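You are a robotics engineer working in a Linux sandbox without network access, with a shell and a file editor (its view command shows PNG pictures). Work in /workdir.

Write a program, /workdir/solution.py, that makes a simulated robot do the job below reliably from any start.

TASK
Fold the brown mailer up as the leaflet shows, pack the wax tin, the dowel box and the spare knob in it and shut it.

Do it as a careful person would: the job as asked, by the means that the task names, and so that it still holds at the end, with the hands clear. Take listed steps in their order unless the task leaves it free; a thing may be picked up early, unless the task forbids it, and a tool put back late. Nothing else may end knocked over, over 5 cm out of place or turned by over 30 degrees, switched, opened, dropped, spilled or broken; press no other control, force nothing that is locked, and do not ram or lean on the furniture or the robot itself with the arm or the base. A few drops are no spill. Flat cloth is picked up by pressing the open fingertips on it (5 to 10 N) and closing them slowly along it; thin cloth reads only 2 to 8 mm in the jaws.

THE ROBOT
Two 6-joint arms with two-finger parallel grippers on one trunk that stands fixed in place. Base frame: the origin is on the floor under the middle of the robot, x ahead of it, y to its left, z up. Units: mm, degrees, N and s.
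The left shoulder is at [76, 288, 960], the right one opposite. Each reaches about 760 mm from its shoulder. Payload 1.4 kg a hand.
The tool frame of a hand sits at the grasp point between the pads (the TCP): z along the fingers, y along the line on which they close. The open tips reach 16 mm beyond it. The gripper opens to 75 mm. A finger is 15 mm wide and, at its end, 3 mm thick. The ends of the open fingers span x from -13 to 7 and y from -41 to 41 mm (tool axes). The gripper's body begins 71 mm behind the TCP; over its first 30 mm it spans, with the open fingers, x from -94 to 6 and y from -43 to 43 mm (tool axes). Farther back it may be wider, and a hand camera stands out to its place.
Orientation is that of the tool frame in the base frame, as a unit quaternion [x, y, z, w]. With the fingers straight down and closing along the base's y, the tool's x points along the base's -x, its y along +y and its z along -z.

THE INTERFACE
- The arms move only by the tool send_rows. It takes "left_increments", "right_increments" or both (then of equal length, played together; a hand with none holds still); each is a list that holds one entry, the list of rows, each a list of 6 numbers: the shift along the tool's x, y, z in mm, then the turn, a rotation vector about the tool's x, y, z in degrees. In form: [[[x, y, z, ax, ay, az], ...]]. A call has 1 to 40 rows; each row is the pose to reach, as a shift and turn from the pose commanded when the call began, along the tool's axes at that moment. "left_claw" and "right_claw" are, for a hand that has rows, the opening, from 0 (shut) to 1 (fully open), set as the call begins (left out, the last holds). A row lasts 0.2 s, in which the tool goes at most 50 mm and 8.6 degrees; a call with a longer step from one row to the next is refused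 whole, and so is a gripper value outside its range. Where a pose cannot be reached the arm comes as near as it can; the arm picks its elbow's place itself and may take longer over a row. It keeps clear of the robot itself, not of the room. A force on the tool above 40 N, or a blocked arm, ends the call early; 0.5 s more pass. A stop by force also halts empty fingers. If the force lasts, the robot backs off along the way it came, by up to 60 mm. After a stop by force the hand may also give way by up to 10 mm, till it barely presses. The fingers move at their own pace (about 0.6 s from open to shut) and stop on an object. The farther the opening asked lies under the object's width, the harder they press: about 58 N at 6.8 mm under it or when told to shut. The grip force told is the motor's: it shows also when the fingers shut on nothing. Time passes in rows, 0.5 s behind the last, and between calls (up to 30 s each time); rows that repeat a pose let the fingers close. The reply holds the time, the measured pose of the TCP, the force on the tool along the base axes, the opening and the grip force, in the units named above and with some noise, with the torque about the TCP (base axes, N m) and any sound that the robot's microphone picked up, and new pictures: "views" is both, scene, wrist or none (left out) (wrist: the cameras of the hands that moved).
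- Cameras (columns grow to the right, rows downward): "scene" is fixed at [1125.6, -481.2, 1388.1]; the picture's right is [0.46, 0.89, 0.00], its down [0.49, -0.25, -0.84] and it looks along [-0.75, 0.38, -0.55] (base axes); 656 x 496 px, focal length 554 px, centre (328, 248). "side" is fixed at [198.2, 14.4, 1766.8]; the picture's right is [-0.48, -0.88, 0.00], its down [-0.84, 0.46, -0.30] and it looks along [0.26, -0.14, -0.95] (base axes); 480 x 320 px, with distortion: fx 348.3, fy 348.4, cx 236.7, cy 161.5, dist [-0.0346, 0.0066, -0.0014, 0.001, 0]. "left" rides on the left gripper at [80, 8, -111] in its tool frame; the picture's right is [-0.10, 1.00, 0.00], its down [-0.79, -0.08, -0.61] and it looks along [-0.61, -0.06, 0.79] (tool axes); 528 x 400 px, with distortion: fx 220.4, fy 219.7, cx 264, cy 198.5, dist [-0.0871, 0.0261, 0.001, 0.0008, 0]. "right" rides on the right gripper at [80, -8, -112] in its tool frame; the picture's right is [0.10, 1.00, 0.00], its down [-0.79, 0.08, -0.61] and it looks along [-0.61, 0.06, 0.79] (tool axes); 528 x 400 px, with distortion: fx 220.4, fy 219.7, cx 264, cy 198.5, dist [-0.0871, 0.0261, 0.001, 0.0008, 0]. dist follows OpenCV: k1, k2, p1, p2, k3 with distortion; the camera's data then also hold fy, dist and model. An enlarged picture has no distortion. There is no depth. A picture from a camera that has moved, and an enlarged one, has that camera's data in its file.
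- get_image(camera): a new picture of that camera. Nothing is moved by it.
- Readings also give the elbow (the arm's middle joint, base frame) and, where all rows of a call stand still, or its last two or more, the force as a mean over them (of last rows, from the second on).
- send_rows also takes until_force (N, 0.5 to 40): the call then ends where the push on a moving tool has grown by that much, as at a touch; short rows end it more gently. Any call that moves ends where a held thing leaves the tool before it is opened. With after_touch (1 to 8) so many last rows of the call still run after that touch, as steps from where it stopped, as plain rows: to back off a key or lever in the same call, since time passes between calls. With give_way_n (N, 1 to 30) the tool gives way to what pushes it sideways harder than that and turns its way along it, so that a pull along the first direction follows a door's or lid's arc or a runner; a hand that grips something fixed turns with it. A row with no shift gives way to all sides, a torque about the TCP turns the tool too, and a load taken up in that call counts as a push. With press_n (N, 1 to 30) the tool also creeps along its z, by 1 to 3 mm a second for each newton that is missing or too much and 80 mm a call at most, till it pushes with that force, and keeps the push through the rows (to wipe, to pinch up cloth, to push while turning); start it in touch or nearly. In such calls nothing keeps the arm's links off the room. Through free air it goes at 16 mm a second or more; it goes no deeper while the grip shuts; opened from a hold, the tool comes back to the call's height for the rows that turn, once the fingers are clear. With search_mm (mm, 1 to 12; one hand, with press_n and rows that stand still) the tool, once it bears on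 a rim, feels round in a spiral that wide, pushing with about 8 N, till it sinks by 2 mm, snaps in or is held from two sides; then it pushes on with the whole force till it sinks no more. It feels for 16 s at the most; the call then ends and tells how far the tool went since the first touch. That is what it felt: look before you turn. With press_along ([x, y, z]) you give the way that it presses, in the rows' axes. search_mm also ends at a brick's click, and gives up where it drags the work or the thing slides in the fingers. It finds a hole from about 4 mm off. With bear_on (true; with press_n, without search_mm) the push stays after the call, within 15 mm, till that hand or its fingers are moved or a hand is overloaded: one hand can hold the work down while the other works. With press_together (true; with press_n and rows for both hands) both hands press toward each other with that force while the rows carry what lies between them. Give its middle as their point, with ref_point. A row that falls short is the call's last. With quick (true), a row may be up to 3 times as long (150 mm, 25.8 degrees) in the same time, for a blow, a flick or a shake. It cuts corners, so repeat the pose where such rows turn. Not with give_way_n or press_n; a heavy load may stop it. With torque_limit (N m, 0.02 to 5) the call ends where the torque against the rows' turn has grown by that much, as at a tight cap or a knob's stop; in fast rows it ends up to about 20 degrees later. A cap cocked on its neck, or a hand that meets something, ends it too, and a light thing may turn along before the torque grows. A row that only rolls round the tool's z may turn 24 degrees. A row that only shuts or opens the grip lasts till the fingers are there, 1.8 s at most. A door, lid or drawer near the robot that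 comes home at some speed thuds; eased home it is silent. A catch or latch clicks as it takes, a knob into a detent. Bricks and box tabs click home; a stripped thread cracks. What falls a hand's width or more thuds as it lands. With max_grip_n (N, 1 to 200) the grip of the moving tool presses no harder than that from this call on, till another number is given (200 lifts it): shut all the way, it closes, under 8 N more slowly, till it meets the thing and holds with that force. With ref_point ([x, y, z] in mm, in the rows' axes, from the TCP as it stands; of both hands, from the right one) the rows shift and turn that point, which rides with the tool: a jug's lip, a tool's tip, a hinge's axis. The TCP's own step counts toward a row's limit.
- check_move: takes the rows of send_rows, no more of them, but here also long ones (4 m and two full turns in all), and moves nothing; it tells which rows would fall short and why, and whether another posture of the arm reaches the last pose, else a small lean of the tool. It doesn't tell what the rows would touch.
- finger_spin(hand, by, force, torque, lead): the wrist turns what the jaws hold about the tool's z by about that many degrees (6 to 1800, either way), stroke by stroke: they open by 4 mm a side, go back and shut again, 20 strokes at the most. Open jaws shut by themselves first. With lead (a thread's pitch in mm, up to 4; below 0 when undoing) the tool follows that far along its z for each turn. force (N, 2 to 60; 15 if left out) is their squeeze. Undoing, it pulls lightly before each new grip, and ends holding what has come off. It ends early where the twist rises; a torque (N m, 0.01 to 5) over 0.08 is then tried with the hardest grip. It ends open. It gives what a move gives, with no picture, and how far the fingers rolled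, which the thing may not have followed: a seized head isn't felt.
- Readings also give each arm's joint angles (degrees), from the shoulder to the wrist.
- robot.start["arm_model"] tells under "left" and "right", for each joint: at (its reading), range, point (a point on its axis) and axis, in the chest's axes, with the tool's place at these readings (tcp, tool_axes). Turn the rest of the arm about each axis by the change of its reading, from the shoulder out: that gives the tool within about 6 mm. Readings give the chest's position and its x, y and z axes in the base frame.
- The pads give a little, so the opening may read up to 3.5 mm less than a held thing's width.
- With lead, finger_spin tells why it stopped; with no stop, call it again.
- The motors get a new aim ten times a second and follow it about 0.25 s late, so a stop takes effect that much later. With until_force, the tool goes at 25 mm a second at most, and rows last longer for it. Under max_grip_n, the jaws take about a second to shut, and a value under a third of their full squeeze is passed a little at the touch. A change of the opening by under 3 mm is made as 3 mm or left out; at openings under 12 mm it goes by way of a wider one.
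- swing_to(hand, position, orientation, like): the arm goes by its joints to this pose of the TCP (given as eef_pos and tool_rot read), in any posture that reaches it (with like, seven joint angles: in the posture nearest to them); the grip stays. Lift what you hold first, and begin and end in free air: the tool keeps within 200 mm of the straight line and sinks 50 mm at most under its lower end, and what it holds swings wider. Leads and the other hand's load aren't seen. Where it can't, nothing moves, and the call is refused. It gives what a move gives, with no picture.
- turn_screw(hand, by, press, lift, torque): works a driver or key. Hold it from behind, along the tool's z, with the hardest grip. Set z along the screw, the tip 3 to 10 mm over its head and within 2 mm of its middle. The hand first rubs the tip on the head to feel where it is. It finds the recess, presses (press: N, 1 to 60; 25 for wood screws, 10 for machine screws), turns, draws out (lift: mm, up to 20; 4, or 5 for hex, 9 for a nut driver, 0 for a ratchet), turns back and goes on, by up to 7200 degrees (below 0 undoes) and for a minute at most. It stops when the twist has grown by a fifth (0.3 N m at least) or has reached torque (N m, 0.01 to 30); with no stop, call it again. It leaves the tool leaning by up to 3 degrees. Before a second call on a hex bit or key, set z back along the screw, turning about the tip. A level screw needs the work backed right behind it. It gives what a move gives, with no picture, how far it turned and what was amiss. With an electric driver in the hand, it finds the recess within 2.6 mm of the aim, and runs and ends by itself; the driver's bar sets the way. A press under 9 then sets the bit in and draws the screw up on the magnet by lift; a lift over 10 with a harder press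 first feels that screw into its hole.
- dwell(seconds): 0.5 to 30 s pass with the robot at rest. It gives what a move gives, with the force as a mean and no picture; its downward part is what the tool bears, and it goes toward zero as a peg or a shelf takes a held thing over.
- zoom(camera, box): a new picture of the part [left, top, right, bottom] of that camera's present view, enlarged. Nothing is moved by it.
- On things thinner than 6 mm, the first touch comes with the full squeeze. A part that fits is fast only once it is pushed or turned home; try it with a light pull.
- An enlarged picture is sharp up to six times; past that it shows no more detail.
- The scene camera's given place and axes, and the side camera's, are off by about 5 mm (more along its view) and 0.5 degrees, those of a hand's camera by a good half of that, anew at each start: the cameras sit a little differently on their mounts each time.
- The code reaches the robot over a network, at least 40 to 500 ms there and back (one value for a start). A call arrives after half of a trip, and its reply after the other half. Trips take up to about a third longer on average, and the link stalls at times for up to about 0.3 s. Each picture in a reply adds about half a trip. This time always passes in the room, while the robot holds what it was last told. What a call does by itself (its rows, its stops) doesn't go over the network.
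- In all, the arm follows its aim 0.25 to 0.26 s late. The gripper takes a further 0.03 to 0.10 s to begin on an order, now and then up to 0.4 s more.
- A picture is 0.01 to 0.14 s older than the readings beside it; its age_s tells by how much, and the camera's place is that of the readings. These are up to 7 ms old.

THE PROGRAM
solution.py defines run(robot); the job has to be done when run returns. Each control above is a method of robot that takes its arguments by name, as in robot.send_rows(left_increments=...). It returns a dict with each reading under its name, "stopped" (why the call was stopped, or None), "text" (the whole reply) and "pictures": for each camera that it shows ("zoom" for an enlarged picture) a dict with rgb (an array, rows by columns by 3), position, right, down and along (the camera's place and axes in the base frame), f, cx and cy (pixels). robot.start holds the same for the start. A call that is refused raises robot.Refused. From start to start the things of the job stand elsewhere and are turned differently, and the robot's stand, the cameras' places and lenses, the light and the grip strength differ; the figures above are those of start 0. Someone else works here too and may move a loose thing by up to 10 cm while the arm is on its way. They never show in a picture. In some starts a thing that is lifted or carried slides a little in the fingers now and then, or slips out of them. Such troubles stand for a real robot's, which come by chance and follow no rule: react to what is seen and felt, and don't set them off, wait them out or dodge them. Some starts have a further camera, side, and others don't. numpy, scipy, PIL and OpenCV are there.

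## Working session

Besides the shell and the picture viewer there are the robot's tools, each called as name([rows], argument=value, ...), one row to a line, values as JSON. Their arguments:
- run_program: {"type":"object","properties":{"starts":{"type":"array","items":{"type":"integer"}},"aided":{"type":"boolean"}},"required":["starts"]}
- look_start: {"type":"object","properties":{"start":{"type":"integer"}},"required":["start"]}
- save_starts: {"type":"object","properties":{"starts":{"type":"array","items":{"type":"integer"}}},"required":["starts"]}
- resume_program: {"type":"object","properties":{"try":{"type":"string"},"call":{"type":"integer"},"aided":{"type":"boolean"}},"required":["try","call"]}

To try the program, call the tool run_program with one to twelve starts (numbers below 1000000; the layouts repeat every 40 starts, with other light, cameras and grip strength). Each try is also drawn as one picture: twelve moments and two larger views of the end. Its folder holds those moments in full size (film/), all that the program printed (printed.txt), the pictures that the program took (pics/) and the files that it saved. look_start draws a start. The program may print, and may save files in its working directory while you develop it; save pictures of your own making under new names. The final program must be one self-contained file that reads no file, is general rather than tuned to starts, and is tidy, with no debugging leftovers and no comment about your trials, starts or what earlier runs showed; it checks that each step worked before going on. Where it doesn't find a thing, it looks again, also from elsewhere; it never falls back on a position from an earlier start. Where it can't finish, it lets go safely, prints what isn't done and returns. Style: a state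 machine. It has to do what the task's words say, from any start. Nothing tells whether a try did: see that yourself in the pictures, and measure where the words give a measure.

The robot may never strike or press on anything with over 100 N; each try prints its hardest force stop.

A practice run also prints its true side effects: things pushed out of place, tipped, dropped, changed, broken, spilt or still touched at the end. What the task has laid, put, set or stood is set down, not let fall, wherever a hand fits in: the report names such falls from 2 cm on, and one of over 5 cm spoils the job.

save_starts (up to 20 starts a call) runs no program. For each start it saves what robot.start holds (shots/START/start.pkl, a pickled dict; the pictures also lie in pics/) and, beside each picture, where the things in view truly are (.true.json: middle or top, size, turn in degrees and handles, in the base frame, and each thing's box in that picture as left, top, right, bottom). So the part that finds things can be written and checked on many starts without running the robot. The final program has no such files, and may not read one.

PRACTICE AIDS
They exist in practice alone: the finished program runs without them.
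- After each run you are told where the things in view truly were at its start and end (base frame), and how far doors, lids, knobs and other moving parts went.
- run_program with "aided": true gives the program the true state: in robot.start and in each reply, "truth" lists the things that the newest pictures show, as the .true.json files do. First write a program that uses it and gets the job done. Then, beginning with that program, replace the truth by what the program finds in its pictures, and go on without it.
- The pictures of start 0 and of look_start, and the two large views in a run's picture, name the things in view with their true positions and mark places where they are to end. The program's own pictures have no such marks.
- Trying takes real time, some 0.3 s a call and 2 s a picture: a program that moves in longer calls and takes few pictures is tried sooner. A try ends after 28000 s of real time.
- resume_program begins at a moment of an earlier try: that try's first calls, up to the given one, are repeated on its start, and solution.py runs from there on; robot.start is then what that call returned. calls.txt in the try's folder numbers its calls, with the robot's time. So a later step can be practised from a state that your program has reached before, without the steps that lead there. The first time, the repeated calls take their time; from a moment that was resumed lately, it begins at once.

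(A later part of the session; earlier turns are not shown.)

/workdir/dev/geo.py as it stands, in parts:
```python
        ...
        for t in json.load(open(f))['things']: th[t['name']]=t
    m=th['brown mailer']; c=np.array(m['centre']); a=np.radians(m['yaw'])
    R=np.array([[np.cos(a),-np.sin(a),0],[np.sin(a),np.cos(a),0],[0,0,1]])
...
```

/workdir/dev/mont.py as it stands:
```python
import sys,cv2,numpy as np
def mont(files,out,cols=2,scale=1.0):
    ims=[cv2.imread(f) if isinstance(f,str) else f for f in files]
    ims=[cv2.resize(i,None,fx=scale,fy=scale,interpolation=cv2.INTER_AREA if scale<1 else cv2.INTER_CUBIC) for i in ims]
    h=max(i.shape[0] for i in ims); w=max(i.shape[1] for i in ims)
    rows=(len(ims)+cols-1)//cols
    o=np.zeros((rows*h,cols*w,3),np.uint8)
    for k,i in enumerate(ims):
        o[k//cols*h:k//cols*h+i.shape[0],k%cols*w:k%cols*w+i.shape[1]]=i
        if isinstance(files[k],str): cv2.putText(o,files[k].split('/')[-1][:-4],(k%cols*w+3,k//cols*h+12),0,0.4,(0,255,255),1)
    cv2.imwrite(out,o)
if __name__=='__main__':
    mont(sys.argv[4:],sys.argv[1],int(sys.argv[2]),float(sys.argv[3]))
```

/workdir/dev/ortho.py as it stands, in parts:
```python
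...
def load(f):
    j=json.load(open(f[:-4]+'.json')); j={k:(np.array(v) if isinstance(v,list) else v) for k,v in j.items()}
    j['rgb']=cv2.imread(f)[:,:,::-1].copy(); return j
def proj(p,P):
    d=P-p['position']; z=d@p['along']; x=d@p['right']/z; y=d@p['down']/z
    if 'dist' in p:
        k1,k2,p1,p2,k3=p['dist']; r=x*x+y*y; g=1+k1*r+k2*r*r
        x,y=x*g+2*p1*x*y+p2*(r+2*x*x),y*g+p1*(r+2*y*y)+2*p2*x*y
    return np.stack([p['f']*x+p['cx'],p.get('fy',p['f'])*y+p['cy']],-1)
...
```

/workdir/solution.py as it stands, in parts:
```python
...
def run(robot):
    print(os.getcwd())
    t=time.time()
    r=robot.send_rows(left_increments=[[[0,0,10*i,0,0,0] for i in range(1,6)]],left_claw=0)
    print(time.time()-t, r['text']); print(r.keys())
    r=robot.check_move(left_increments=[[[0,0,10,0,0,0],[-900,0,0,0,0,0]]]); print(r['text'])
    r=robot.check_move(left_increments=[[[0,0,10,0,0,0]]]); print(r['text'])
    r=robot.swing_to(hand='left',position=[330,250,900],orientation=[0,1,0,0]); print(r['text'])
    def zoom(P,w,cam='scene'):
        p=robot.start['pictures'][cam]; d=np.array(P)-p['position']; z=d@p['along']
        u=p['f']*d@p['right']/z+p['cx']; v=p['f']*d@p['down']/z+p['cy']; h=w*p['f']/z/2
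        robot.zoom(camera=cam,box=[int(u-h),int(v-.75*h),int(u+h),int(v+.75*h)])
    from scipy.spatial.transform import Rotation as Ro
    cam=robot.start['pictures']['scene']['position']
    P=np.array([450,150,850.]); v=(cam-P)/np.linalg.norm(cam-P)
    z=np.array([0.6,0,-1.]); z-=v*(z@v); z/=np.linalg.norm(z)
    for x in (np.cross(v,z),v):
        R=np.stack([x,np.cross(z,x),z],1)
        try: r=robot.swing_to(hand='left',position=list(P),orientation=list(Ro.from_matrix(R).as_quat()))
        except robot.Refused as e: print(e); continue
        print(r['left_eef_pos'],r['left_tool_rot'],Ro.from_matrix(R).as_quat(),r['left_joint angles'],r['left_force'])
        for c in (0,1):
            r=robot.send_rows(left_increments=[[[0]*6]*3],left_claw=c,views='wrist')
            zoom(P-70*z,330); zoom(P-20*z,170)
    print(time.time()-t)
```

```bash
cd /workdir; d=$(ls -d runs/* | tail -1); grep -v '^right\|^chest' $d/printed.txt; ls $d/pics/*.png
```

```text
/workdir/runs/004_start35
0.9103026390075684 clock: 1.6
left_eef_pos: [271.2, 34.2, 904.0]
left_tool_rot: [0.002, 1.0, 0.0, 0.003]
left_force: [1.1, 0.1, 0.5]
left_moment: [0.0, 0.01, 0.01]
left_gripper_width: 0.0
left_grip_force: 38.0
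left_joint angles: [46.3, 22.8, 0.0, 94.4, 62.5, 90.2, 46.0]
left_elbow: [145.0, 211.9, 1203.0]
left joints allow a turn about the tool's z of: [170.0, -70.0]
dict_keys(['stopped', 'text', 'clock', 'left_eef_pos', 'left_tool_rot', 'left_force', 'left_moment', 'left_gripper_width', 'left_grip_force', 'left_joint angles', 'left_elbow', 'right_eef_pos', 'right_tool_rot', 'right_force', 'right_moment', 'right_gripper_width', 'right_grip_force', 'right_joint angles', 'right_elbow', "left joints allow a turn about the tool's z of", 'chest position', 'chest axes', 'pictures'])
left hand would fall short: row 2 (row 2: joint 4 at its end (1 is at the shoulder); short by 727.0 mm and 0.0 degrees; no clear posture reaches the last pose from here)
every row is in reach
clock: 2.9
left_eef_pos: [330.2, 250.8, 899.3]
left_tool_rot: [0.0, 1.0, 0.002, 0.001]
left_force: [1.2, 0.9, -0.3]
left_moment: [0.0, 0.02, 0.01]
left_gripper_width: 0.0
left_grip_force: 37.9
left_joint angles: [9.0, 12.7, 0.0, 109.1, 58.2, 90.2, 9.0]
left_elbow: [137.1, 287.9, 1218.0]
[449.7, 150.1, 850.0] [0.038, 0.87, 0.389, 0.299] [0.03682862 0.87069701 0.38904417 0.29862185] [39.1, 44.5, 0.0, 86.8, 47.1, 148.8, 33.2] [-1.9, 0.9, 0.7]
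[449.7, 149.9, 850.5] [0.641, 0.59, 0.487, -0.065] [ 0.64171752  0.58963399  0.4862533  -0.06393824] [43.4, 50.8, 0.0, 88.7, 46.5, 148.6, -48.0] [-0.6, 2.0, 1.1]
13.840024948120117
runs/004_start35/pics/000_left.png
runs/004_start35/pics/000_right.png
runs/004_start35/pics/000_scene.png
runs/004_start35/pics/000_side.png
runs/004_start35/pics/006_left.png
runs/004_start35/pics/008_zoom.png
runs/004_start35/pics/009_zoom.png
runs/004_start35/pics/010_left.png
runs/004_start35/pics/011_zoom.png
runs/004_start35/pics/012_zoom.png
runs/004_start35/pics/014_left.png
runs/004_start35/pics/015_zoom.png
runs/004_start35/pics/017_zoom.png
runs/004_start35/pics/018_left.png
runs/004_start35/pics/019_zoom.png
runs/004_start35/pics/020_zoom.png
```

```bash
cd /workdir; p=runs/004_start35/pics; python3 dev/mont.py dev/v.png 3 0.85 $p/008_zoom.png $p/009_zoom.png $p/006_left.png $p/015_zoom.png $p/017_zoom.png $p/019_zoom.png; python3 -c "
import cv2,numpy as np
i=cv2.imread('dev/v.png'); cv2.imwrite('dev/v.png',(255*(i/255.)**0.6).astype('uint8'))"; cat runs/004_start35/calls.txt
```

```text
1 1.6 s send_rows
2 1.7 s check_move
3 1.7 s check_move
4 2.9 s swing_to
5 4.3 s swing_to
6 5.5 s send_rows
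7 5.6 s zoom
8 5.7 s zoom
9 7.3 s send_rows
10 7.5 s zoom
11 7.6 s zoom
12 8.9 s swing_to
13 10.4 s send_rows
14 10.6 s zoom
15 10.7 s zoom
16 12.3 s send_rows
17 12.4 s zoom
18 12.5 s zoom
```

View /workdir/dev/v.png

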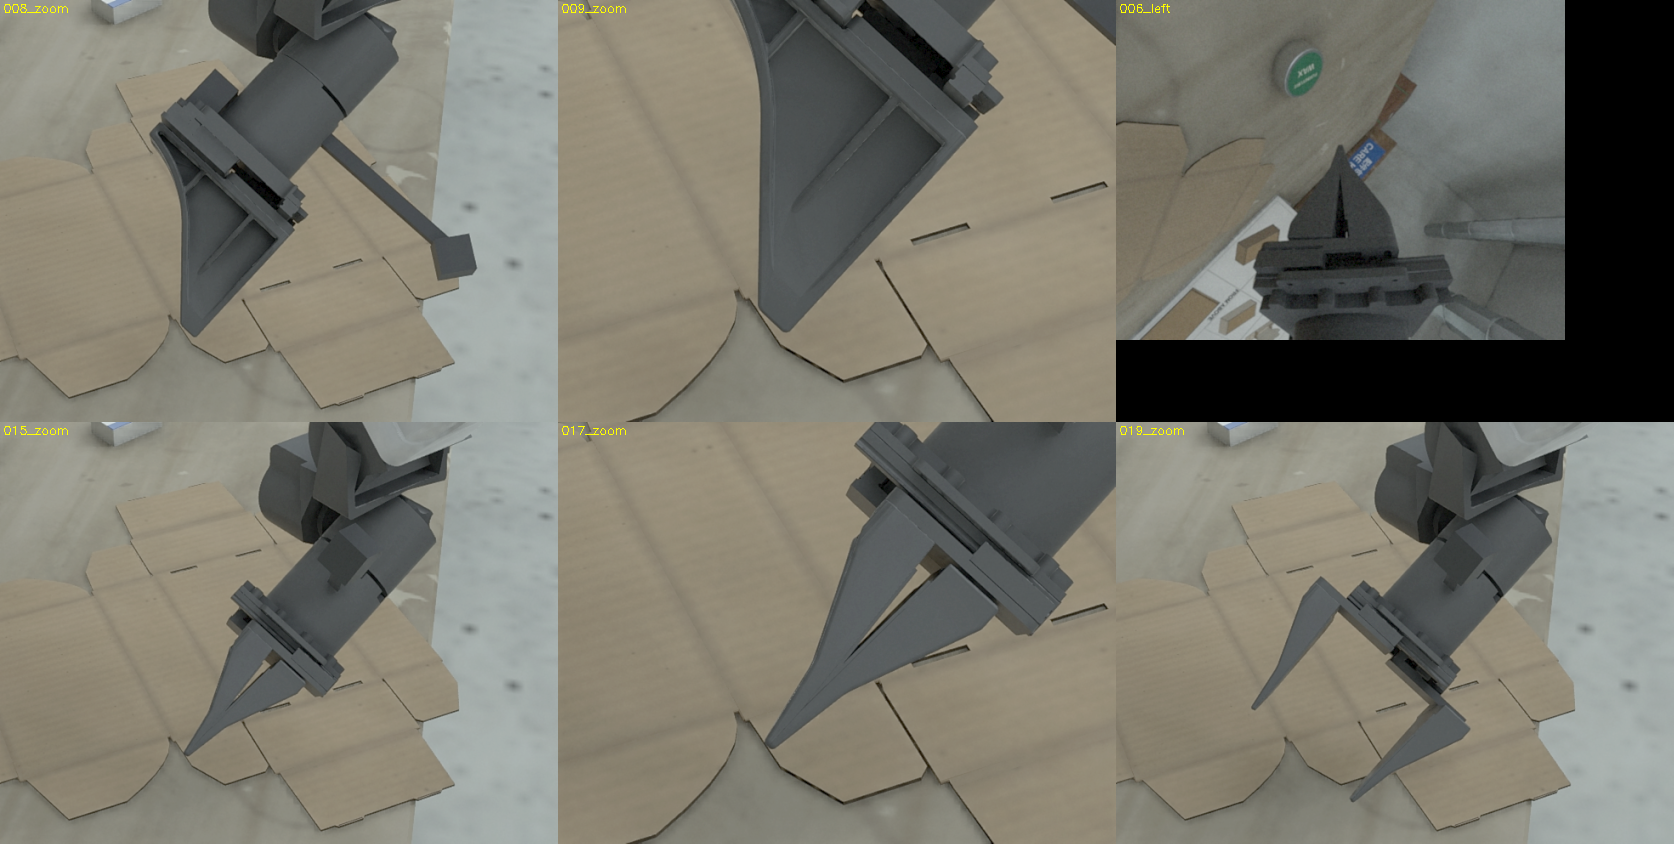

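```bash
cd /workdir; cat > dev/t1.py <<'E'
from ortho import *
from mont import mont
from scipy.spatial.transform import Rotation as Ro
ims=[]
for f,P,q,ax in [('008',[449.7,150.1,850],[0.038,0.87,0.389,0.299],0),('015',[449.7,149.9,850.5],[0.641,0.59,0.487,-0.065],1),('019',[449.7,149.9,850.5],[0.641,0.59,0.487,-0.065],1)]:
    p=load(f'runs/004_start35/pics/{f}_zoom.png'); R=Ro.from_quat(q).as_matrix()
    Z,A=np.meshgrid(np.arange(-200,40,.4),np.arange(-110,110,.4),indexing='ij')
    uv=proj(p,np.array(P)+Z[...,None]*R[:,2]+A[...,None]*R[:,ax]).astype(np.float32)
    o=cv2.remap(p['rgb'],uv[...,0],uv[...,1],1)[:,:,::-1]; o=(255*(o/255.)**0.6).astype('uint8').copy()
    for z in range(-200,40,20):
        cv2.putText(o,str(z),(0,int((z+200)/.4)),0,.35,(0,0,255))
        for a in range(-100,110,20): cv2.circle(o,(int((a+110)/.4),int((z+200)/.4)),1+(a==0),(0,255,255),-1)
    ims.append(o)
mont(ims,'dev/v.png',3)
E
python3 dev/t1.py
```

```text
(no output)
```

View /workdir/dev/v.png

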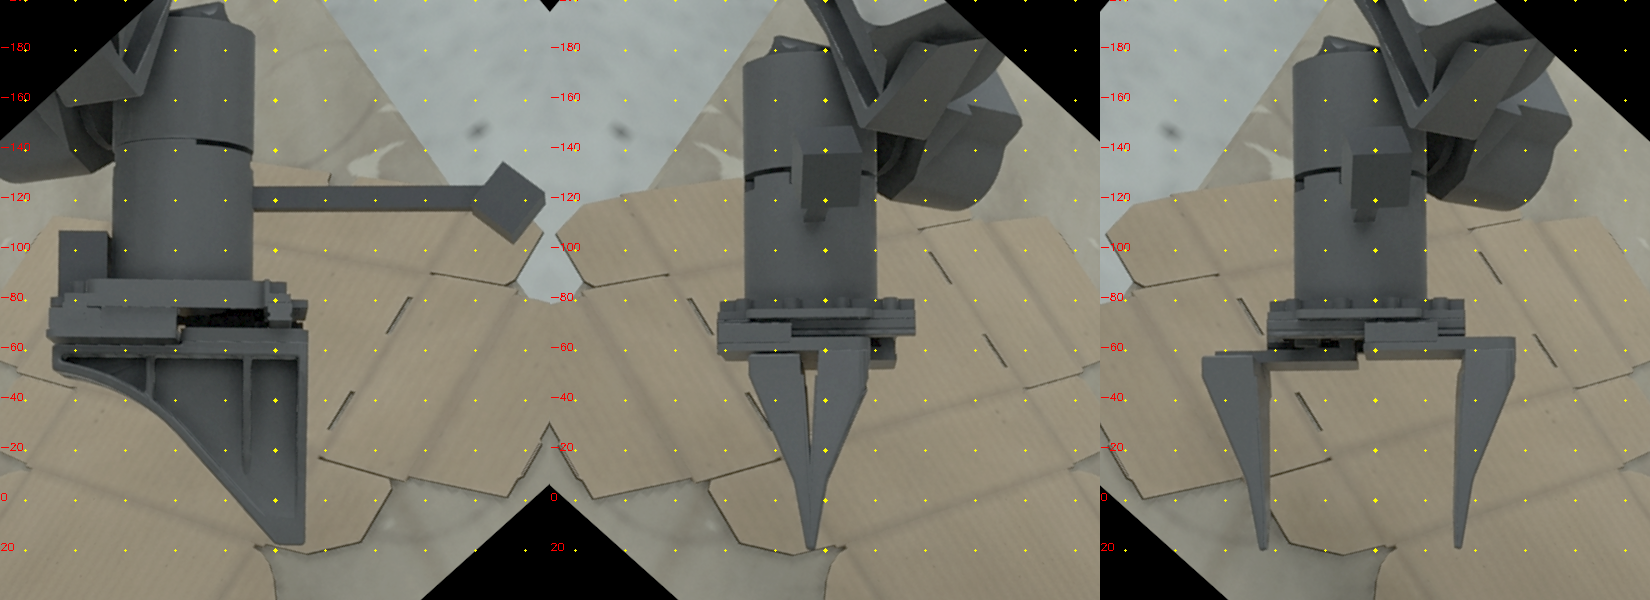

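```bash
cd /workdir
cat > dev/lib0.py <<'E'
import numpy as np, cv2, time, pickle
from scipy.spatial.transform import Rotation as Ro
np.set_printoptions(precision=1,suppress=True,linewidth=200)
LOG=open('log.txt','w')
def log(*a): print(*a,file=LOG,flush=True)
def unit(v): v=np.array(v,float); return v/np.linalg.norm(v)
def rot(ax,deg): return Ro.from_rotvec(unit(ax)*np.radians(deg)).as_matrix()
def frame(z,x):
    z=unit(z); x=np.array(x,float); x=unit(x-z*(x@z)); return np.stack([x,np.cross(z,x),z],1)
X,Y,Z=np.eye(3)
V=lambda *a: np.array(a,float)
class Rob:
    def __init__(s,robot,cmd=None):
        s.r=robot; s.last=robot.start; s.n=0; s.truth={}
        s.cmd={h:s.pose(h) for h in ('left','right')}
        if cmd: s.cmd=cmd
        s.cmds={}
        s.take(robot.start)
    def take(s,r):
        if 'left_eef_pos' in r: s.last=r
        for t in r.get('truth') or []: s.truth[t['name'].replace('brown mailer ','')]=dict(t,n=s.n)
    def call(s,name,**k):
        r=getattr(s.r,name)(**k); s.n+=1; s.take(r); return r
    def save(s):
        s.cmds[s.n]=dict(s.cmd); pickle.dump(s.cmds,open('cmds.pkl','wb'))
    def pose(s,h): return V(*s.last[h+'_eef_pos']),Ro.from_quat(s.last[h+'_tool_rot']).as_matrix()
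    def swing(s,h,p,R,pt=(0,0,16)):
        p=p-R@V(*pt)
        s.call('swing_to',hand=h,position=list(p),orientation=list(Ro.from_matrix(R).as_quat())); s.cmd[h]=(p,R); s.save()
    def path(s,h,way,pt=(0,0,16),step=30,ang=7,claw=None,hold=0,**k):
        p0,R0=s.cmd[h]; pt=V(*pt); P=[]; a,A=p0+R0@pt,R0
        for b,B in way:
            B=A if B is None else B
            rv=Ro.from_matrix(A.T@B).as_rotvec()
            n=int(max(1,np.ceil(np.linalg.norm(b-a)/step),np.ceil(np.degrees(np.linalg.norm(rv))/ang)))
            for i in range(1,n+1):
                R=A@Ro.from_rotvec(rv*i/n).as_matrix(); P.append((a+(b-a)*i/n-R@pt,R))
            a,A=b,B
        P+=[P[-1]]*hold
        while P:
            c,P=P[:40],P[40:]; p0,R0=s.cmd[h]
            rows=[[float(v) for v in np.r_[R0.T@(p-p0),Ro.from_matrix(R0.T@R).as_rotvec(degrees=True)]] for p,R in c]
            kk=dict(k); kk[h+'_increments']=[rows]
            if claw is not None: kk[h+'_claw']=claw
            r=s.call('send_rows',**kk); s.cmd[h]=c[-1]
            extra=[l for l in r['text'].split('\n') if not l.startswith(('left','right','chest','clock'))]
            if extra: log('  text',extra)
            if r['stopped'] or 'press_n' in k:
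                log('  stopped',r['stopped']); s.cmd[h]=s.pose(h); break
        s.save(); return r
    def go(s,h,p,R=None,**k): return s.path(h,[(p,R)],**k)
    def tip(s,h,pt=(0,0,16)): p,R=s.pose(h); return p+R@V(*pt)
    def rep(s,tag,h):
        log(s.n,tag,h,'tip',s.tip(h),'err',s.pose(h)[0]-s.cmd[h][0],'F',s.last[h+'_force'],'w',s.last[h+'_gripper_width'],s.angles())
    def angles(s):
        m=s.truth.get('brown mailer',{})
        return str(m.get('centre'))+str(m.get('yaw'))+' '+' '.join(''.join(w[0] for w in n.split())+('=' if t['n']==s.n else '~')+'%.0f'%t['now'] for n,t in s.truth.items() if 'now' in t and abs(t['now'])>.6)
    def zoom(s,P,w,cam='scene'):
        if not hasattr(s,'cams'): s.cams={}
        if cam not in s.cams or cam in('left','right'): s.cams[cam]=s.call('get_image',camera=cam)['pictures'][cam]
        p=s.cams[cam]; d=np.array(P)-p['position']; z=d@p['along']; H,W=p['rgb'].shape[:2]
        u=p['f']*d@p['right']/z+p['cx']; v=p['f']*d@p['down']/z+p['cy']; h=w*p['f']/z/2
        r=s.call('zoom',camera=cam,box=[int(max(0,u-h)),int(max(0,v-.75*h)),int(min(W,u+h)),int(min(H,v+.75*h))]); s.save(); return r['pictures']['zoom']
    def mailer(s):
        m=s.truth['brown mailer']; return V(*m['centre'][:2],740),rot(Z,m['yaw'])
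E
cat > dev/exp.py <<'E'
def run(robot):
    r=Rob(robot); c,M=r.mailer(); W=lambda *a: c+M@V(*a)
    D=M@frame(-Z,-Y)
    r.swing('left',W(-40,0,100),D); r.swing('right',W(180,0,100),D)
    r.go('left',W(-40,0,25),claw=0); r.rep('above','left')
    for z in range(8,-14,-3):
        r.go('left',W(-40,0,z)); r.rep(z,'left')
        if r.last['left_force'][2]>15: break
    R=M@rot(Y,12)@frame(-Z,-Y); pt=(0,-37.5,16)
    r.go('right',W(230,0,25),R,pt=pt)
    for z in range(8,-14,-2):
        r.go('right',W(230,0,z),pt=pt); r.rep(z,'right')
        if r.last['right_force'][2]>4: break
    r.zoom(W(200,0,20),200)
    for x in range(218,195,-2):
        r.go('right',W(x,0,z),pt=pt); r.rep(x,'right')
        if r.last['right_force']@M[:,0]>12: break
    r.zoom(W(200,0,20),200)
    for a in (3,6,10,15,20,25):
        L=x-95.7
        r.go('right',W(95.7+L*np.cos(np.radians(a)),0,z+L*np.sin(np.radians(a))),pt=pt,step=3); r.rep(a,'right')
    r.zoom(W(200,0,20),200); log(r.angles())
E
cat dev/lib0.py dev/exp.py > solution.py
```

```text
(no output)
```

run_program(starts=[20], aided=true)

```text
start 20: the program ran to its end; ended at 41 s after 39 calls; force stops 0; side effects: care box is still touched; picture: runs/005_start20/film.png
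truly, at the start (base frame, mm): brown mailer middle [374.0, 14.0, 741.0], turned -81.0 degrees; wax tin middle [527.0, 380.0, 750.0], turned 103.0 degrees; brown mailer inside top [378.0, 15.0, 742.0], turned -81.0 degrees; dowel box middle [539.0, -200.0, 750.0], turned -144.0 degrees; spare knob middle [620.0, -213.0, 751.0], turned -7.0 degrees; brown mailer right inner wall middle [401.0, -165.0, 741.0], turned to 0.0 degrees (shut 90.0, open 0.0); brown mailer left front ear middle [275.0, 118.0, 741.0], turned to -0.0 degrees (shut 90.0, open 0.0); brown mailer left outer wall middle [355.0, 135.0, 741.0], turned to 0.0 degrees (shut 90.0, open 0.0); brown mailer left wall top middle [351.0, 164.0, 741.0], turned to 0.0 degrees (shut 90.0, open 0.0); brown mailer right wall top middle [396.0, -137.0, 741.0], turned to 0.0 degrees (shut 90.0, open 0.0); brown mailer left inner wall middle [346.0, 193.0, 741.0], turned to 0.0 degrees (shut 90.0, open 0.0); brown mailer right outer wall middle [392.0, -108.0, 741.0], turned to 0.0 degrees (shut 90.0, open 0.0); brown mailer front wall middle [292.0, 1.0, 741.0], turned to 0.0 degrees (shut 90.0, open 0.0); brown mailer right front ear middle [311.0, -115.0, 741.0], turned to -0.0 degrees (shut 90.0, open 0.0); brown mailer left back ear middle [436.0, 143.0, 741.0], turned to 0.0 degrees (shut 90.0, open 0.0); brown mailer right back ear middle [472.0, -90.0, 741.0], turned to 0.0 degrees (shut 90.0, open 0.0)
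truly, at the end (base frame, mm): brown mailer middle [373.0, 14.0, 741.0], turned -81.0 degrees; wax tin middle [527.0, 380.0, 750.0], turned 103.0 degrees; brown mailer inside top [377.0, 14.0, 742.0], turned -81.0 degrees; dowel box middle [539.0, -200.0, 750.0], turned -144.0 degrees; spare knob middle [620.0, -213.0, 751.0], turned -7.0 degrees; brown mailer right wall top middle [396.0, -137.0, 741.0], turned to -0.0 degrees (shut 90.0, open 0.0); brown mailer right inner wall middle [401.0, -165.0, 741.0], turned to 0.1 degrees (shut 90.0, open 0.0); brown mailer right outer wall middle [392.0, -108.0, 741.0], turned to 0.0 degrees (shut 90.0, open 0.0); brown mailer left outer wall middle [355.0, 135.0, 741.0], turned to 0.0 degrees (shut 90.0, open 0.0); brown mailer back wall middle [456.0, 26.0, 741.0], turned to 0.0 degrees (shut 90.0, open 0.0); brown mailer front wall middle [292.0, 1.0, 741.0], turned to 0.0 degrees (shut 90.0, open 0.0); brown mailer right back ear middle [472.0, -90.0, 741.0], turned to 0.0 degrees (shut 90.0, open 0.0); brown mailer right front ear middle [311.0, -115.0, 741.0], turned to -0.0 degrees (shut 90.0, open 0.0); brown mailer left wall top middle [351.0, 164.0, 741.0], turned to -0.0 degrees (shut 90.0, open 0.0); brown mailer left back ear middle [436.0, 143.0, 741.0], turned to 0.0 degrees (shut 90.0, open 0.0); brown mailer left front ear middle [275.0, 118.0, 741.0], turned to 0.0 degrees (shut 90.0, open 0.0)
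truly, parts that move: brown mailer right inner wall turns from 90 (shut) to 0 (open) degrees: 0 at the start, 0 to 6.2 on the way, 0.1 at the end; brown mailer left front ear turns from 90 (shut) to 0 (open) degrees: -0 at the start, -0 to -0 on the way, 0 at the end; brown mailer left outer wall turns from 90 (shut) to 0 (open) degrees: 0 at the start, 0 to 0 on the way, 0 at the end; brown mailer left wall top turns from 90 (shut) to 0 (open) degrees: 0 at the start, 0 to 0 on the way, -0 at the end; brown mailer right wall top turns from 90 (shut) to 0 (open) degrees: 0 at the start, 0 to 6.5 on the way, -0 at the end; brown mailer left inner wall turns from 90 (shut) to 0 (open) degrees: 0 at the start, 0 to 0 on the way, -0 at the end; brown mailer right outer wall turns from 90 (shut) to 0 (open) degrees: 0 at the start, 0 to 4.1 on the way, 0 at the end; brown mailer front wall turns from 90 (shut) to 0 (open) degrees: 0 at the start, 0 to 0 on the way, 0 at the end
```

```bash
cd /workdir; d=$(ls -d runs/* | tail -1); cat $d/log.txt; python3 dev/mont.py dev/v.png 2 0.8 $(ls $d/pics/*.png | grep -v /000)
```

```text
3 above left tip [368.2  53.6 766.4] err [0.5 0.1 1.4] F [-0.7, 0.0, 0.6] w 0.0 [374.0, 14.0, 741.0]-81.0 
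4 8 left tip [367.9  54.1 748.6] err [0.2 0.6 0.6] F [0.6, -0.8, 0.6] w 0.0 [374.0, 14.0, 741.0]-81.0 
5 5 left tip [367.5  54.2 745.7] err [-0.2  0.7  0.7] F [-0.5, 0.0, -0.1] w 0.0 [374.0, 14.0, 741.0]-81.0 
6 2 left tip [367.7  54.  743. ] err [0.1 0.5 1. ] F [-0.5, 1.1, 5.4] w 0.0 [374.0, 14.0, 741.0]-81.0 
7 -1 left tip [367.2  53.5 742.7] err [-0.4 -0.   3.7] F [-0.6, 0.4, 7.4] w 0.0 [374.0, 14.0, 741.0]-81.0 
8 -4 left tip [367.2  53.9 742.3] err [-0.4  0.4  6.3] F [0.1, 0.2, 10.6] w 0.0 [374.0, 14.0, 741.0]-81.0 
9 -7 left tip [366.2  53.7 741.1] err [-1.3  0.2  8.1] F [0.9, 1.0, 17.0] w 0.0 [374.0, 14.0, 741.0]-81.0 
11 8 right tip [ 404.7 -178.   757.2] err [ 0.4 -1.   1.5] F [-1.3, -0.7, 1.0] w 74.9 [374.0, 14.0, 741.0]-81.0 
12 6 right tip [ 404.4 -178.   754.5] err [ 0.1 -1.   0.8] F [0.0, -0.5, 0.5] w 74.9 [374.0, 14.0, 741.0]-81.0 
13 4 right tip [ 404.8 -177.3  753.3] err [ 0.5 -0.3  1.6] F [-0.2, -0.4, -0.1] w 74.9 [374.0, 14.0, 741.0]-81.0 
14 2 right tip [ 404.8 -177.2  751. ] err [ 0.5 -0.2  1.3] F [-0.8, -1.0, 0.6] w 74.9 [374.0, 14.0, 741.0]-81.0 
15 0 right tip [ 404.5 -176.9  748.8] err [0.2 0.1 1.1] F [-0.4, -1.0, 0.4] w 74.9 [374.0, 14.0, 741.0]-81.0 
16 -2 right tip [ 404.3 -177.5  747.4] err [ 0.  -0.5  1.7] F [0.0, 0.5, 3.8] w 74.9 [374.0, 14.0, 741.0]-81.0 
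17 -4 right tip [ 404.1 -177.6  747. ] err [-0.2 -0.6  3.3] F [0.6, -0.4, 6.4] w 74.9 [374.0, 14.0, 741.0]-81.0 
20 218 right tip [ 403.  -175.   745.6] err [ 0.5 -9.2  2. ] F [1.1, -4.2, 5.2] w 74.9 [374.0, 14.0, 741.0]-81.0 
21 216 right tip [ 402.4 -173.8  745. ] err [  0.2 -10.    1.4] F [0.1, -3.9, 6.6] w 74.9 [374.0, 14.0, 741.0]-81.0 
22 214 right tip [ 402.3 -173.7  744.9] err [  0.5 -11.8   1.3] F [0.5, -4.2, 7.5] w 74.9 [374.0, 14.0, 741.0]-81.0 
23 212 right tip [ 402.5 -173.2  744.7] err [  1.  -13.2   1.1] F [0.6, -4.9, 6.3] w 74.9 [374.0, 14.0, 741.0]-81.0 
24 210 right tip [ 401.8 -172.2  744.5] err [  0.7 -13.9   0.9] F [-0.5, -5.3, 7.0] w 74.9 [374.0, 14.0, 741.0]-81.0 
25 208 right tip [ 401.7 -171.1  744.2] err [  0.8 -14.8   0.6] F [0.7, -5.3, 5.6] w 74.9 [374.0, 14.0, 741.0]-81.0 
26 206 right tip [ 401.6 -170.4  744. ] err [  1.  -16.    0.5] F [1.2, -4.8, 6.3] w 74.9 [374.0, 14.0, 741.0]-81.0 
27 204 right tip [ 400.9 -168.7  744.3] err [  0.6 -16.3   0.8] F [1.5, -4.2, 6.1] w 74.9 [374.0, 14.0, 741.0]-81.0 
28 202 right tip [ 400.4 -167.2  744.2] err [  0.4 -16.6   0.7] F [1.7, -5.4, 5.7] w 74.9 [374.0, 14.0, 741.0]-81.0 
29 200 right tip [ 400.  -164.2  744.2] err [  0.3 -15.7   0.7] F [1.7, -5.2, 6.5] w 74.9 [374.0, 14.0, 741.0]-81.0 
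30 198 right tip [ 399.2 -162.   744.3] err [ -0.1 -15.5   0.7] F [0.3, -4.4, 6.0] w 74.9 [374.0, 14.0, 741.0]-81.0 
31 196 right tip [ 398.5 -157.9  744.8] err [ -0.4 -13.6   1.2] F [-0.4, -3.7, 5.0] w 74.9 [374.0, 14.0, 741.0]-81.0 
33 3 right tip [ 397.8 -152.8  746.3] err [-1.1 -8.9 -2.6] F [0.5, -2.3, -0.8] w 74.9 [374.0, 14.0, 741.0]-81.0 
34 6 right tip [ 397.9 -152.3  752.1] err [-1.  -8.8 -2. ] F [2.0, -1.8, -0.5] w 74.9 [374.0, 14.0, 741.0]-81.0 riw=1 rwt=1 row=2
35 10 right tip [ 397.8 -151.7  757.7] err [-0.8 -9.1 -3.4] F [-0.2, -3.5, 0.7] w 74.9 [373.0, 14.0, 741.0]-81.0 riw=4 rwt=4 row=2
36 15 right tip [ 397.4 -150.3  766.2] err [-0.9 -9.5 -3.4] F [1.2, -2.6, 0.3] w 74.9 [373.0, 14.0, 741.0]-81.0 riw=6 rwt=6 row=4
37 20 right tip [ 398.2 -138.9  777.3] err [ 0.2 -1.4 -0.8] F [-0.1, 0.7, -0.9] w 74.9 [373.0, 14.0, 741.0]-81.0 
38 25 right tip [ 396.9 -136.   785.5] err [-0.6 -1.8 -0.6] F [0.9, -0.4, -0.1] w 74.9 [373.0, 14.0, 741.0]-81.0 
[373.0, 14.0, 741.0]-81.0 
```

View /workdir/dev/v.png

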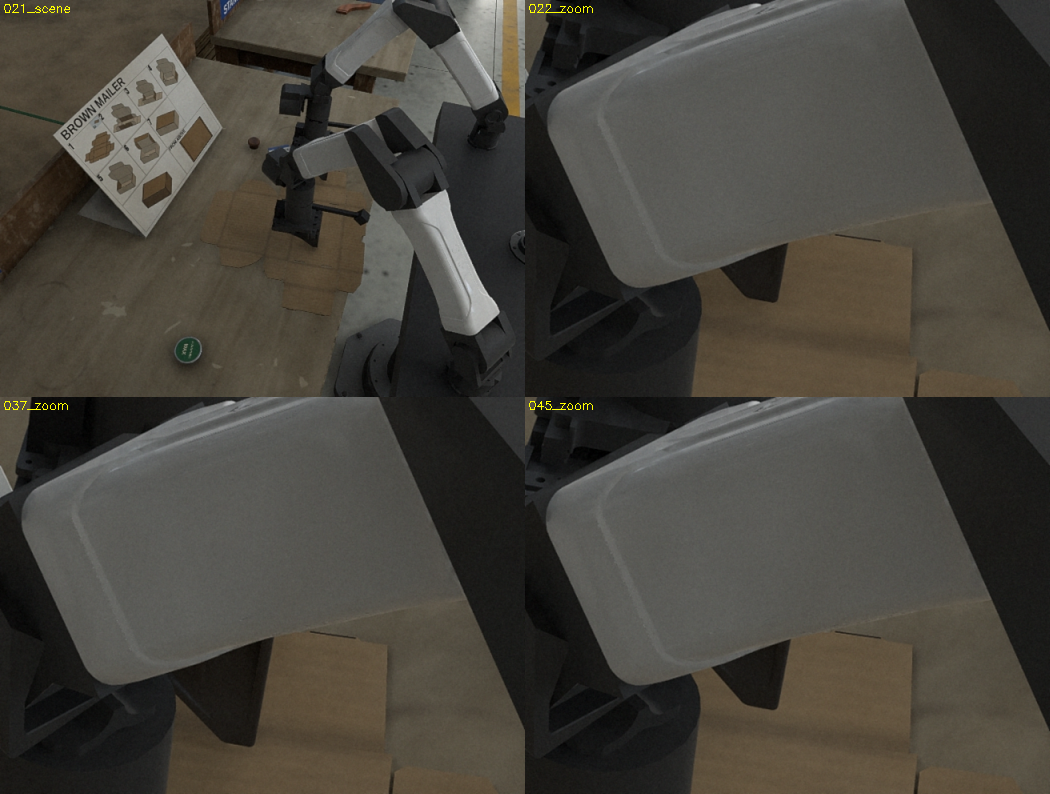

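```bash
cd /workdir; cat > dev/exp.py <<'E'
def sd(a): return np.sin(np.radians(a))
def cd(a): return np.cos(np.radians(a))
def run(robot):
    r=Rob(robot); c,M=r.mailer(); W=lambda *a: c+M@V(*a)
    D=M@rot(Y,-15)@frame(-Z,-Y)
    r.swing('left',W(-65,0,100),D)
    r.go('left',W(-65,0,25),claw=0); r.go('left',W(-65,0,-6),M@frame(-Z,-Y),step=8); r.rep('hold','left')
    pt=(0,37.5,16); h='right'; x0=55
    def R(t): return M@rot(X,t)@frame(-Z,X)
    def A(rad,a,dz=0): return W(x0,-56-rad*cd(a),rad*sd(a)+dz)
    r.swing(h,W(x0,-85,100),R(0))
    for t in (45,35,25,12):
        r.go(h,A(66,0,20),R(t),pt=pt,claw=1)
        for z in range(6,-14,-2):
            r.go(h,A(66,0,z),pt=pt)
            if r.pose(h)[0][2]-r.cmd[h][0][2]>2.2: break
        r.rep(('touch',t,z,r.tip(h,pt)),h)
        r.go(h,A(38,0,z),pt=pt,step=4); r.rep(('in',(r.tip(h,pt)-c)@M),h)
        r.zoom(r.tip(h,pt),70,'right')
        r.path(h,[(A(38,a,z*(1-a/40)+a*.15),R(t+(45-t)*a/40)) for a in (10,20,30,40)],pt=pt); r.rep(('up',(r.tip(h,pt)-c)@M),h)
        r.zoom(r.tip(h,pt),100,'right'); log(r.angles())
        if r.truth['front wall']['now']>15: break
    else: return
    for amax in (60,90,110,130):
        r.path(h,[(A(38,a),R(45)) for a in range(40,amax+1,10)],pt=pt); r.rep(('fold',amax,(r.tip(h,pt)-c)@M),h)
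        for a in range(amax-10,-1,-10):
            r.go(h,A(38,max(a,8)),pt=pt); r.rep(('  back',a),h)
        r.call('dwell',seconds=10); log(r.angles())
        r.path(h,[(A(38,a),R(45)) for a in range(10,41,10)],pt=pt)
    r.zoom(W(0,0,20),400); r.zoom(W(0,0,20),400,'side')
E
cat dev/lib0.py dev/exp.py > solution.py
cat > dev/last.sh <<'E'
#!/bin/bash
cd /workdir; d=$(ls -d runs/* | sort -V | tail -1); echo $d; cat $d/log.txt; python3 dev/mont.py dev/v.png ${1:-3} ${2:-0.7} $(ls $d/pics/*${3:-zoom}.png | grep -v /000)
E
chmod +x dev/last.sh
```

```text
(no output)
```

run_program(starts=[20], aided=true)

```text
start 20: the program ran to its end; ended at 40 s after 36 calls; force stops 0; side effects: care box is still touched; picture: runs/006_start20/film.png
truly, at the start (base frame, mm): brown mailer middle [374.0, 14.0, 741.0], turned -81.0 degrees; wax tin middle [527.0, 380.0, 750.0], turned 103.0 degrees; brown mailer inside top [378.0, 15.0, 742.0], turned -81.0 degrees; dowel box middle [539.0, -200.0, 750.0], turned -144.0 degrees; spare knob middle [620.0, -213.0, 751.0], turned -7.0 degrees; brown mailer right inner wall middle [401.0, -165.0, 741.0], turned to 0.0 degrees (shut 90.0, open 0.0); brown mailer left front ear middle [275.0, 118.0, 741.0], turned to -0.0 degrees (shut 90.0, open 0.0); brown mailer left outer wall middle [355.0, 135.0, 741.0], turned to 0.0 degrees (shut 90.0, open 0.0); brown mailer left wall top middle [351.0, 164.0, 741.0], turned to 0.0 degrees (shut 90.0, open 0.0); brown mailer right wall top middle [396.0, -137.0, 741.0], turned to 0.0 degrees (shut 90.0, open 0.0); brown mailer left inner wall middle [346.0, 193.0, 741.0], turned to 0.0 degrees (shut 90.0, open 0.0); brown mailer right outer wall middle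 [392.0, -108.0, 741.0], turned to 0.0 degrees (shut 90.0, open 0.0); brown mailer front wall middle [292.0, 1.0, 741.0], turned to 0.0 degrees (shut 90.0, open 0.0); brown mailer right front ear middle [311.0, -115.0, 741.0], turned to -0.0 degrees (shut 90.0, open 0.0); brown mailer left back ear middle [436.0, 143.0, 741.0], turned to 0.0 degrees (shut 90.0, open 0.0); brown mailer right back ear middle [472.0, -90.0, 741.0], turned to 0.0 degrees (shut 90.0, open 0.0)
truly, at the end (base frame, mm): brown mailer middle [373.0, 14.0, 741.0], turned -81.0 degrees; wax tin middle [527.0, 380.0, 750.0], turned 103.0 degrees; brown mailer inside top [377.0, 14.0, 742.0], turned -81.0 degrees; dowel box middle [539.0, -200.0, 750.0], turned -144.0 degrees; spare knob middle [620.0, -213.0, 751.0], turned -7.0 degrees; brown mailer left outer wall middle [355.0, 135.0, 741.0], turned to 0.0 degrees (shut 90.0, open 0.0); brown mailer left wall top middle [350.0, 164.0, 741.0], turned to -0.0 degrees (shut 90.0, open 0.0); brown mailer left back ear middle [436.0, 143.0, 741.0], turned to 0.0 degrees (shut 90.0, open 0.0); brown mailer front wall middle [292.0, 1.0, 741.0], turned to 0.0 degrees (shut 90.0, open 0.0); brown mailer left front ear middle [275.0, 118.0, 741.0], turned to 0.0 degrees (shut 90.0, open 0.0); brown mailer right front ear middle [311.0, -115.0, 741.0], turned to -0.0 degrees (shut 90.0, open 0.0); brown mailer back wall middle [456.0, 26.0, 741.0], turned to 0.0 degrees (shut 90.0, open 0.0); brown mailer left inner wall middle [346.0, 193.0, 741.0], turned to -0.0 degrees (shut 90.0, open 0.0); brown mailer right outer wall middle [392.0, -108.0, 741.0], turned to -0.0 degrees (shut 90.0, open 0.0); brown mailer right wall top middle [396.0, -137.0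, 741.0], turned to 0.0 degrees (shut 90.0, open 0.0); brown mailer right inner wall middle [401.0, -165.0, 741.0], turned to 0.0 degrees (shut 90.0, open 0.0)
truly, parts that move: brown mailer right inner wall turns from 90 (shut) to 0 (open) degrees: 0 at the start, 0 to 0 on the way, 0 at the end; brown mailer left front ear turns from 90 (shut) to 0 (open) degrees: -0 at the start, -0 to -0 on the way, 0 at the end; brown mailer left outer wall turns from 90 (shut) to 0 (open) degrees: 0 at the start, 0 to 0 on the way, 0 at the end; brown mailer left wall top turns from 90 (shut) to 0 (open) degrees: 0 at the start, 0 to 0 on the way, -0 at the end; brown mailer right wall top turns from 90 (shut) to 0 (open) degrees: 0 at the start, 0 to 0 on the way, 0 at the end; brown mailer left inner wall turns from 90 (shut) to 0 (open) degrees: 0 at the start, 0 to 0 on the way, -0 at the end; brown mailer right outer wall turns from 90 (shut) to 0 (open) degrees: 0 at the start, 0 to 0 on the way, -0 at the end; brown mailer front wall turns from 90 (shut) to 0 (open) degrees: 0 at the start, 0 to 0 on the way, 0 at the end
```

```bash
/workdir/dev/last.sh
```

```text
runs/006_start20
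3 hold left tip [363.5  78.5 741.4] err [-0.2  0.3  7.4] F [1.6, 2.0, 16.5] w 0.0 [374.0, 14.0, 741.0]-81.0 
6 ('touch', 45, 6, array([262.2, -59.9, 752.4])) right tip [288.5 -55.6 778.7] err [ 0.3 -0.4  6.3] F [0.3, -0.2, 0.9] w 74.9 [374.0, 14.0, 741.0]-81.0 
7 ('in', array([ 55.6, -95.5,  13. ])) right tip [314.6 -51.7 779.5] err [-1.4 -0.8  7. ] F [0.5, -0.5, 0.0] w 74.9 [374.0, 14.0, 741.0]-81.0 
10 ('up', array([ 55.3, -85.8,  38.4])) right tip [324.2 -49.9 804.9] err [-0.6 -0.4  7.9] F [0.0, 0.0, -1.0] w 74.9 [374.0, 14.0, 741.0]-81.0 
[374.0, 14.0, 741.0]-81.0 
14 ('touch', 35, 6, array([261.9, -60.3, 754.9])) right tip [292.2 -55.5 776.4] err [-0.3 -0.9  8.9] F [-0.2, 0.0, 0.3] w 74.9 [374.0, 14.0, 741.0]-81.0 
15 ('in', array([ 54.4, -94.4,  14.3])) right tip [319.6 -49.8 775.8] err [-0.5  0.4  8.3] F [0.1, 0.0, 1.0] w 74.9 [374.0, 14.0, 741.0]-81.0 
18 ('up', array([ 54.7, -86.3,  37. ])) right tip [323.7 -49.4 803.3] err [-1.   0.2  6.4] F [-0.1, 0.2, -0.3] w 74.9 [374.0, 14.0, 741.0]-81.0 
[374.0, 14.0, 741.0]-81.0 
22 ('touch', 25, 6, array([262.6, -59.4, 754. ])) right tip [296.1 -54.  769.9] err [0.4 0.1 8.1] F [-0.7, -1.5, 0.4] w 74.9 [374.0, 14.0, 741.0]-81.0 
23 ('in', array([ 54.5, -94.8,  14.4])) right tip [322.4 -49.4 770.4] err [-1.   0.3  8.6] F [-1.1, -0.5, 0.8] w 74.9 [374.0, 14.0, 741.0]-81.0 
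26 ('up', array([ 55.7, -86.4,  37.4])) right tip [323.6 -50.3 803.8] err [-1.1 -0.8  6.9] F [0.4, 0.8, -0.6] w 74.9 [373.0, 14.0, 741.0]-81.0 
[373.0, 14.0, 741.0]-81.0 
30 ('touch', 12, 6, array([261.4, -58.9, 754.8])) right tip [297.7 -53.3 762.5] err [-0.6  0.4  8.8] F [-0.6, 0.3, 1.0] w 74.9 [373.0, 14.0, 741.0]-81.0 
31 ('in', array([ 54.6, -93.6,  14.1])) right tip [326.3 -49.  762.1] err [0.3 0.2 8.3] F [0.4, -0.4, -0.2] w 74.9 [373.0, 14.0, 741.0]-81.0 
34 ('up', array([ 54.3, -85.4,  37.4])) right tip [324.4 -48.9 803.9] err [-0.4  0.6  6.9] F [-0.5, 0.3, 0.1] w 74.9 [373.0, 14.0, 741.0]-81.0 
[373.0, 14.0, 741.0]-81.0 
```

View /workdir/dev/v.png

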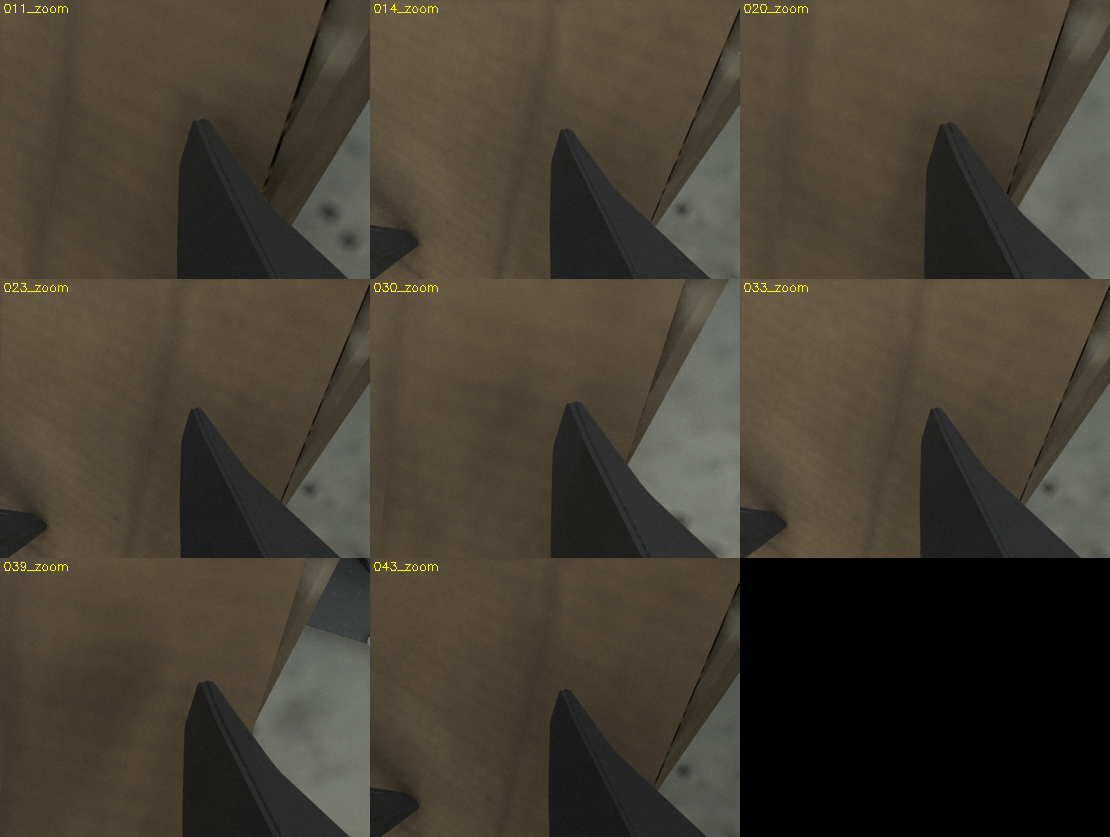

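```bash
cd /workdir; python3 - <<'E'
s=open('dev/exp.py').read()
s=s.replace("""    r.swing(h,W(x0,-85,100),R(0))
""","""    r.swing(h,W(x0,-85,100),R(0)); r.rep('swing',h); log(r.last['right_joint angles'])
    r.go(h,W(x0,-85,100),hold=3); r.rep('still',h)
""").replace("""        for z in range(6,-14,-2):""","""        r.rep('above',h); r.cmd[h]=r.pose(h)
        for z in range(4,-14,-2):""")
open('dev/exp.py','w').write(s)
E
cat dev/lib0.py dev/exp.py > solution.py
```

```text
(no output)
```

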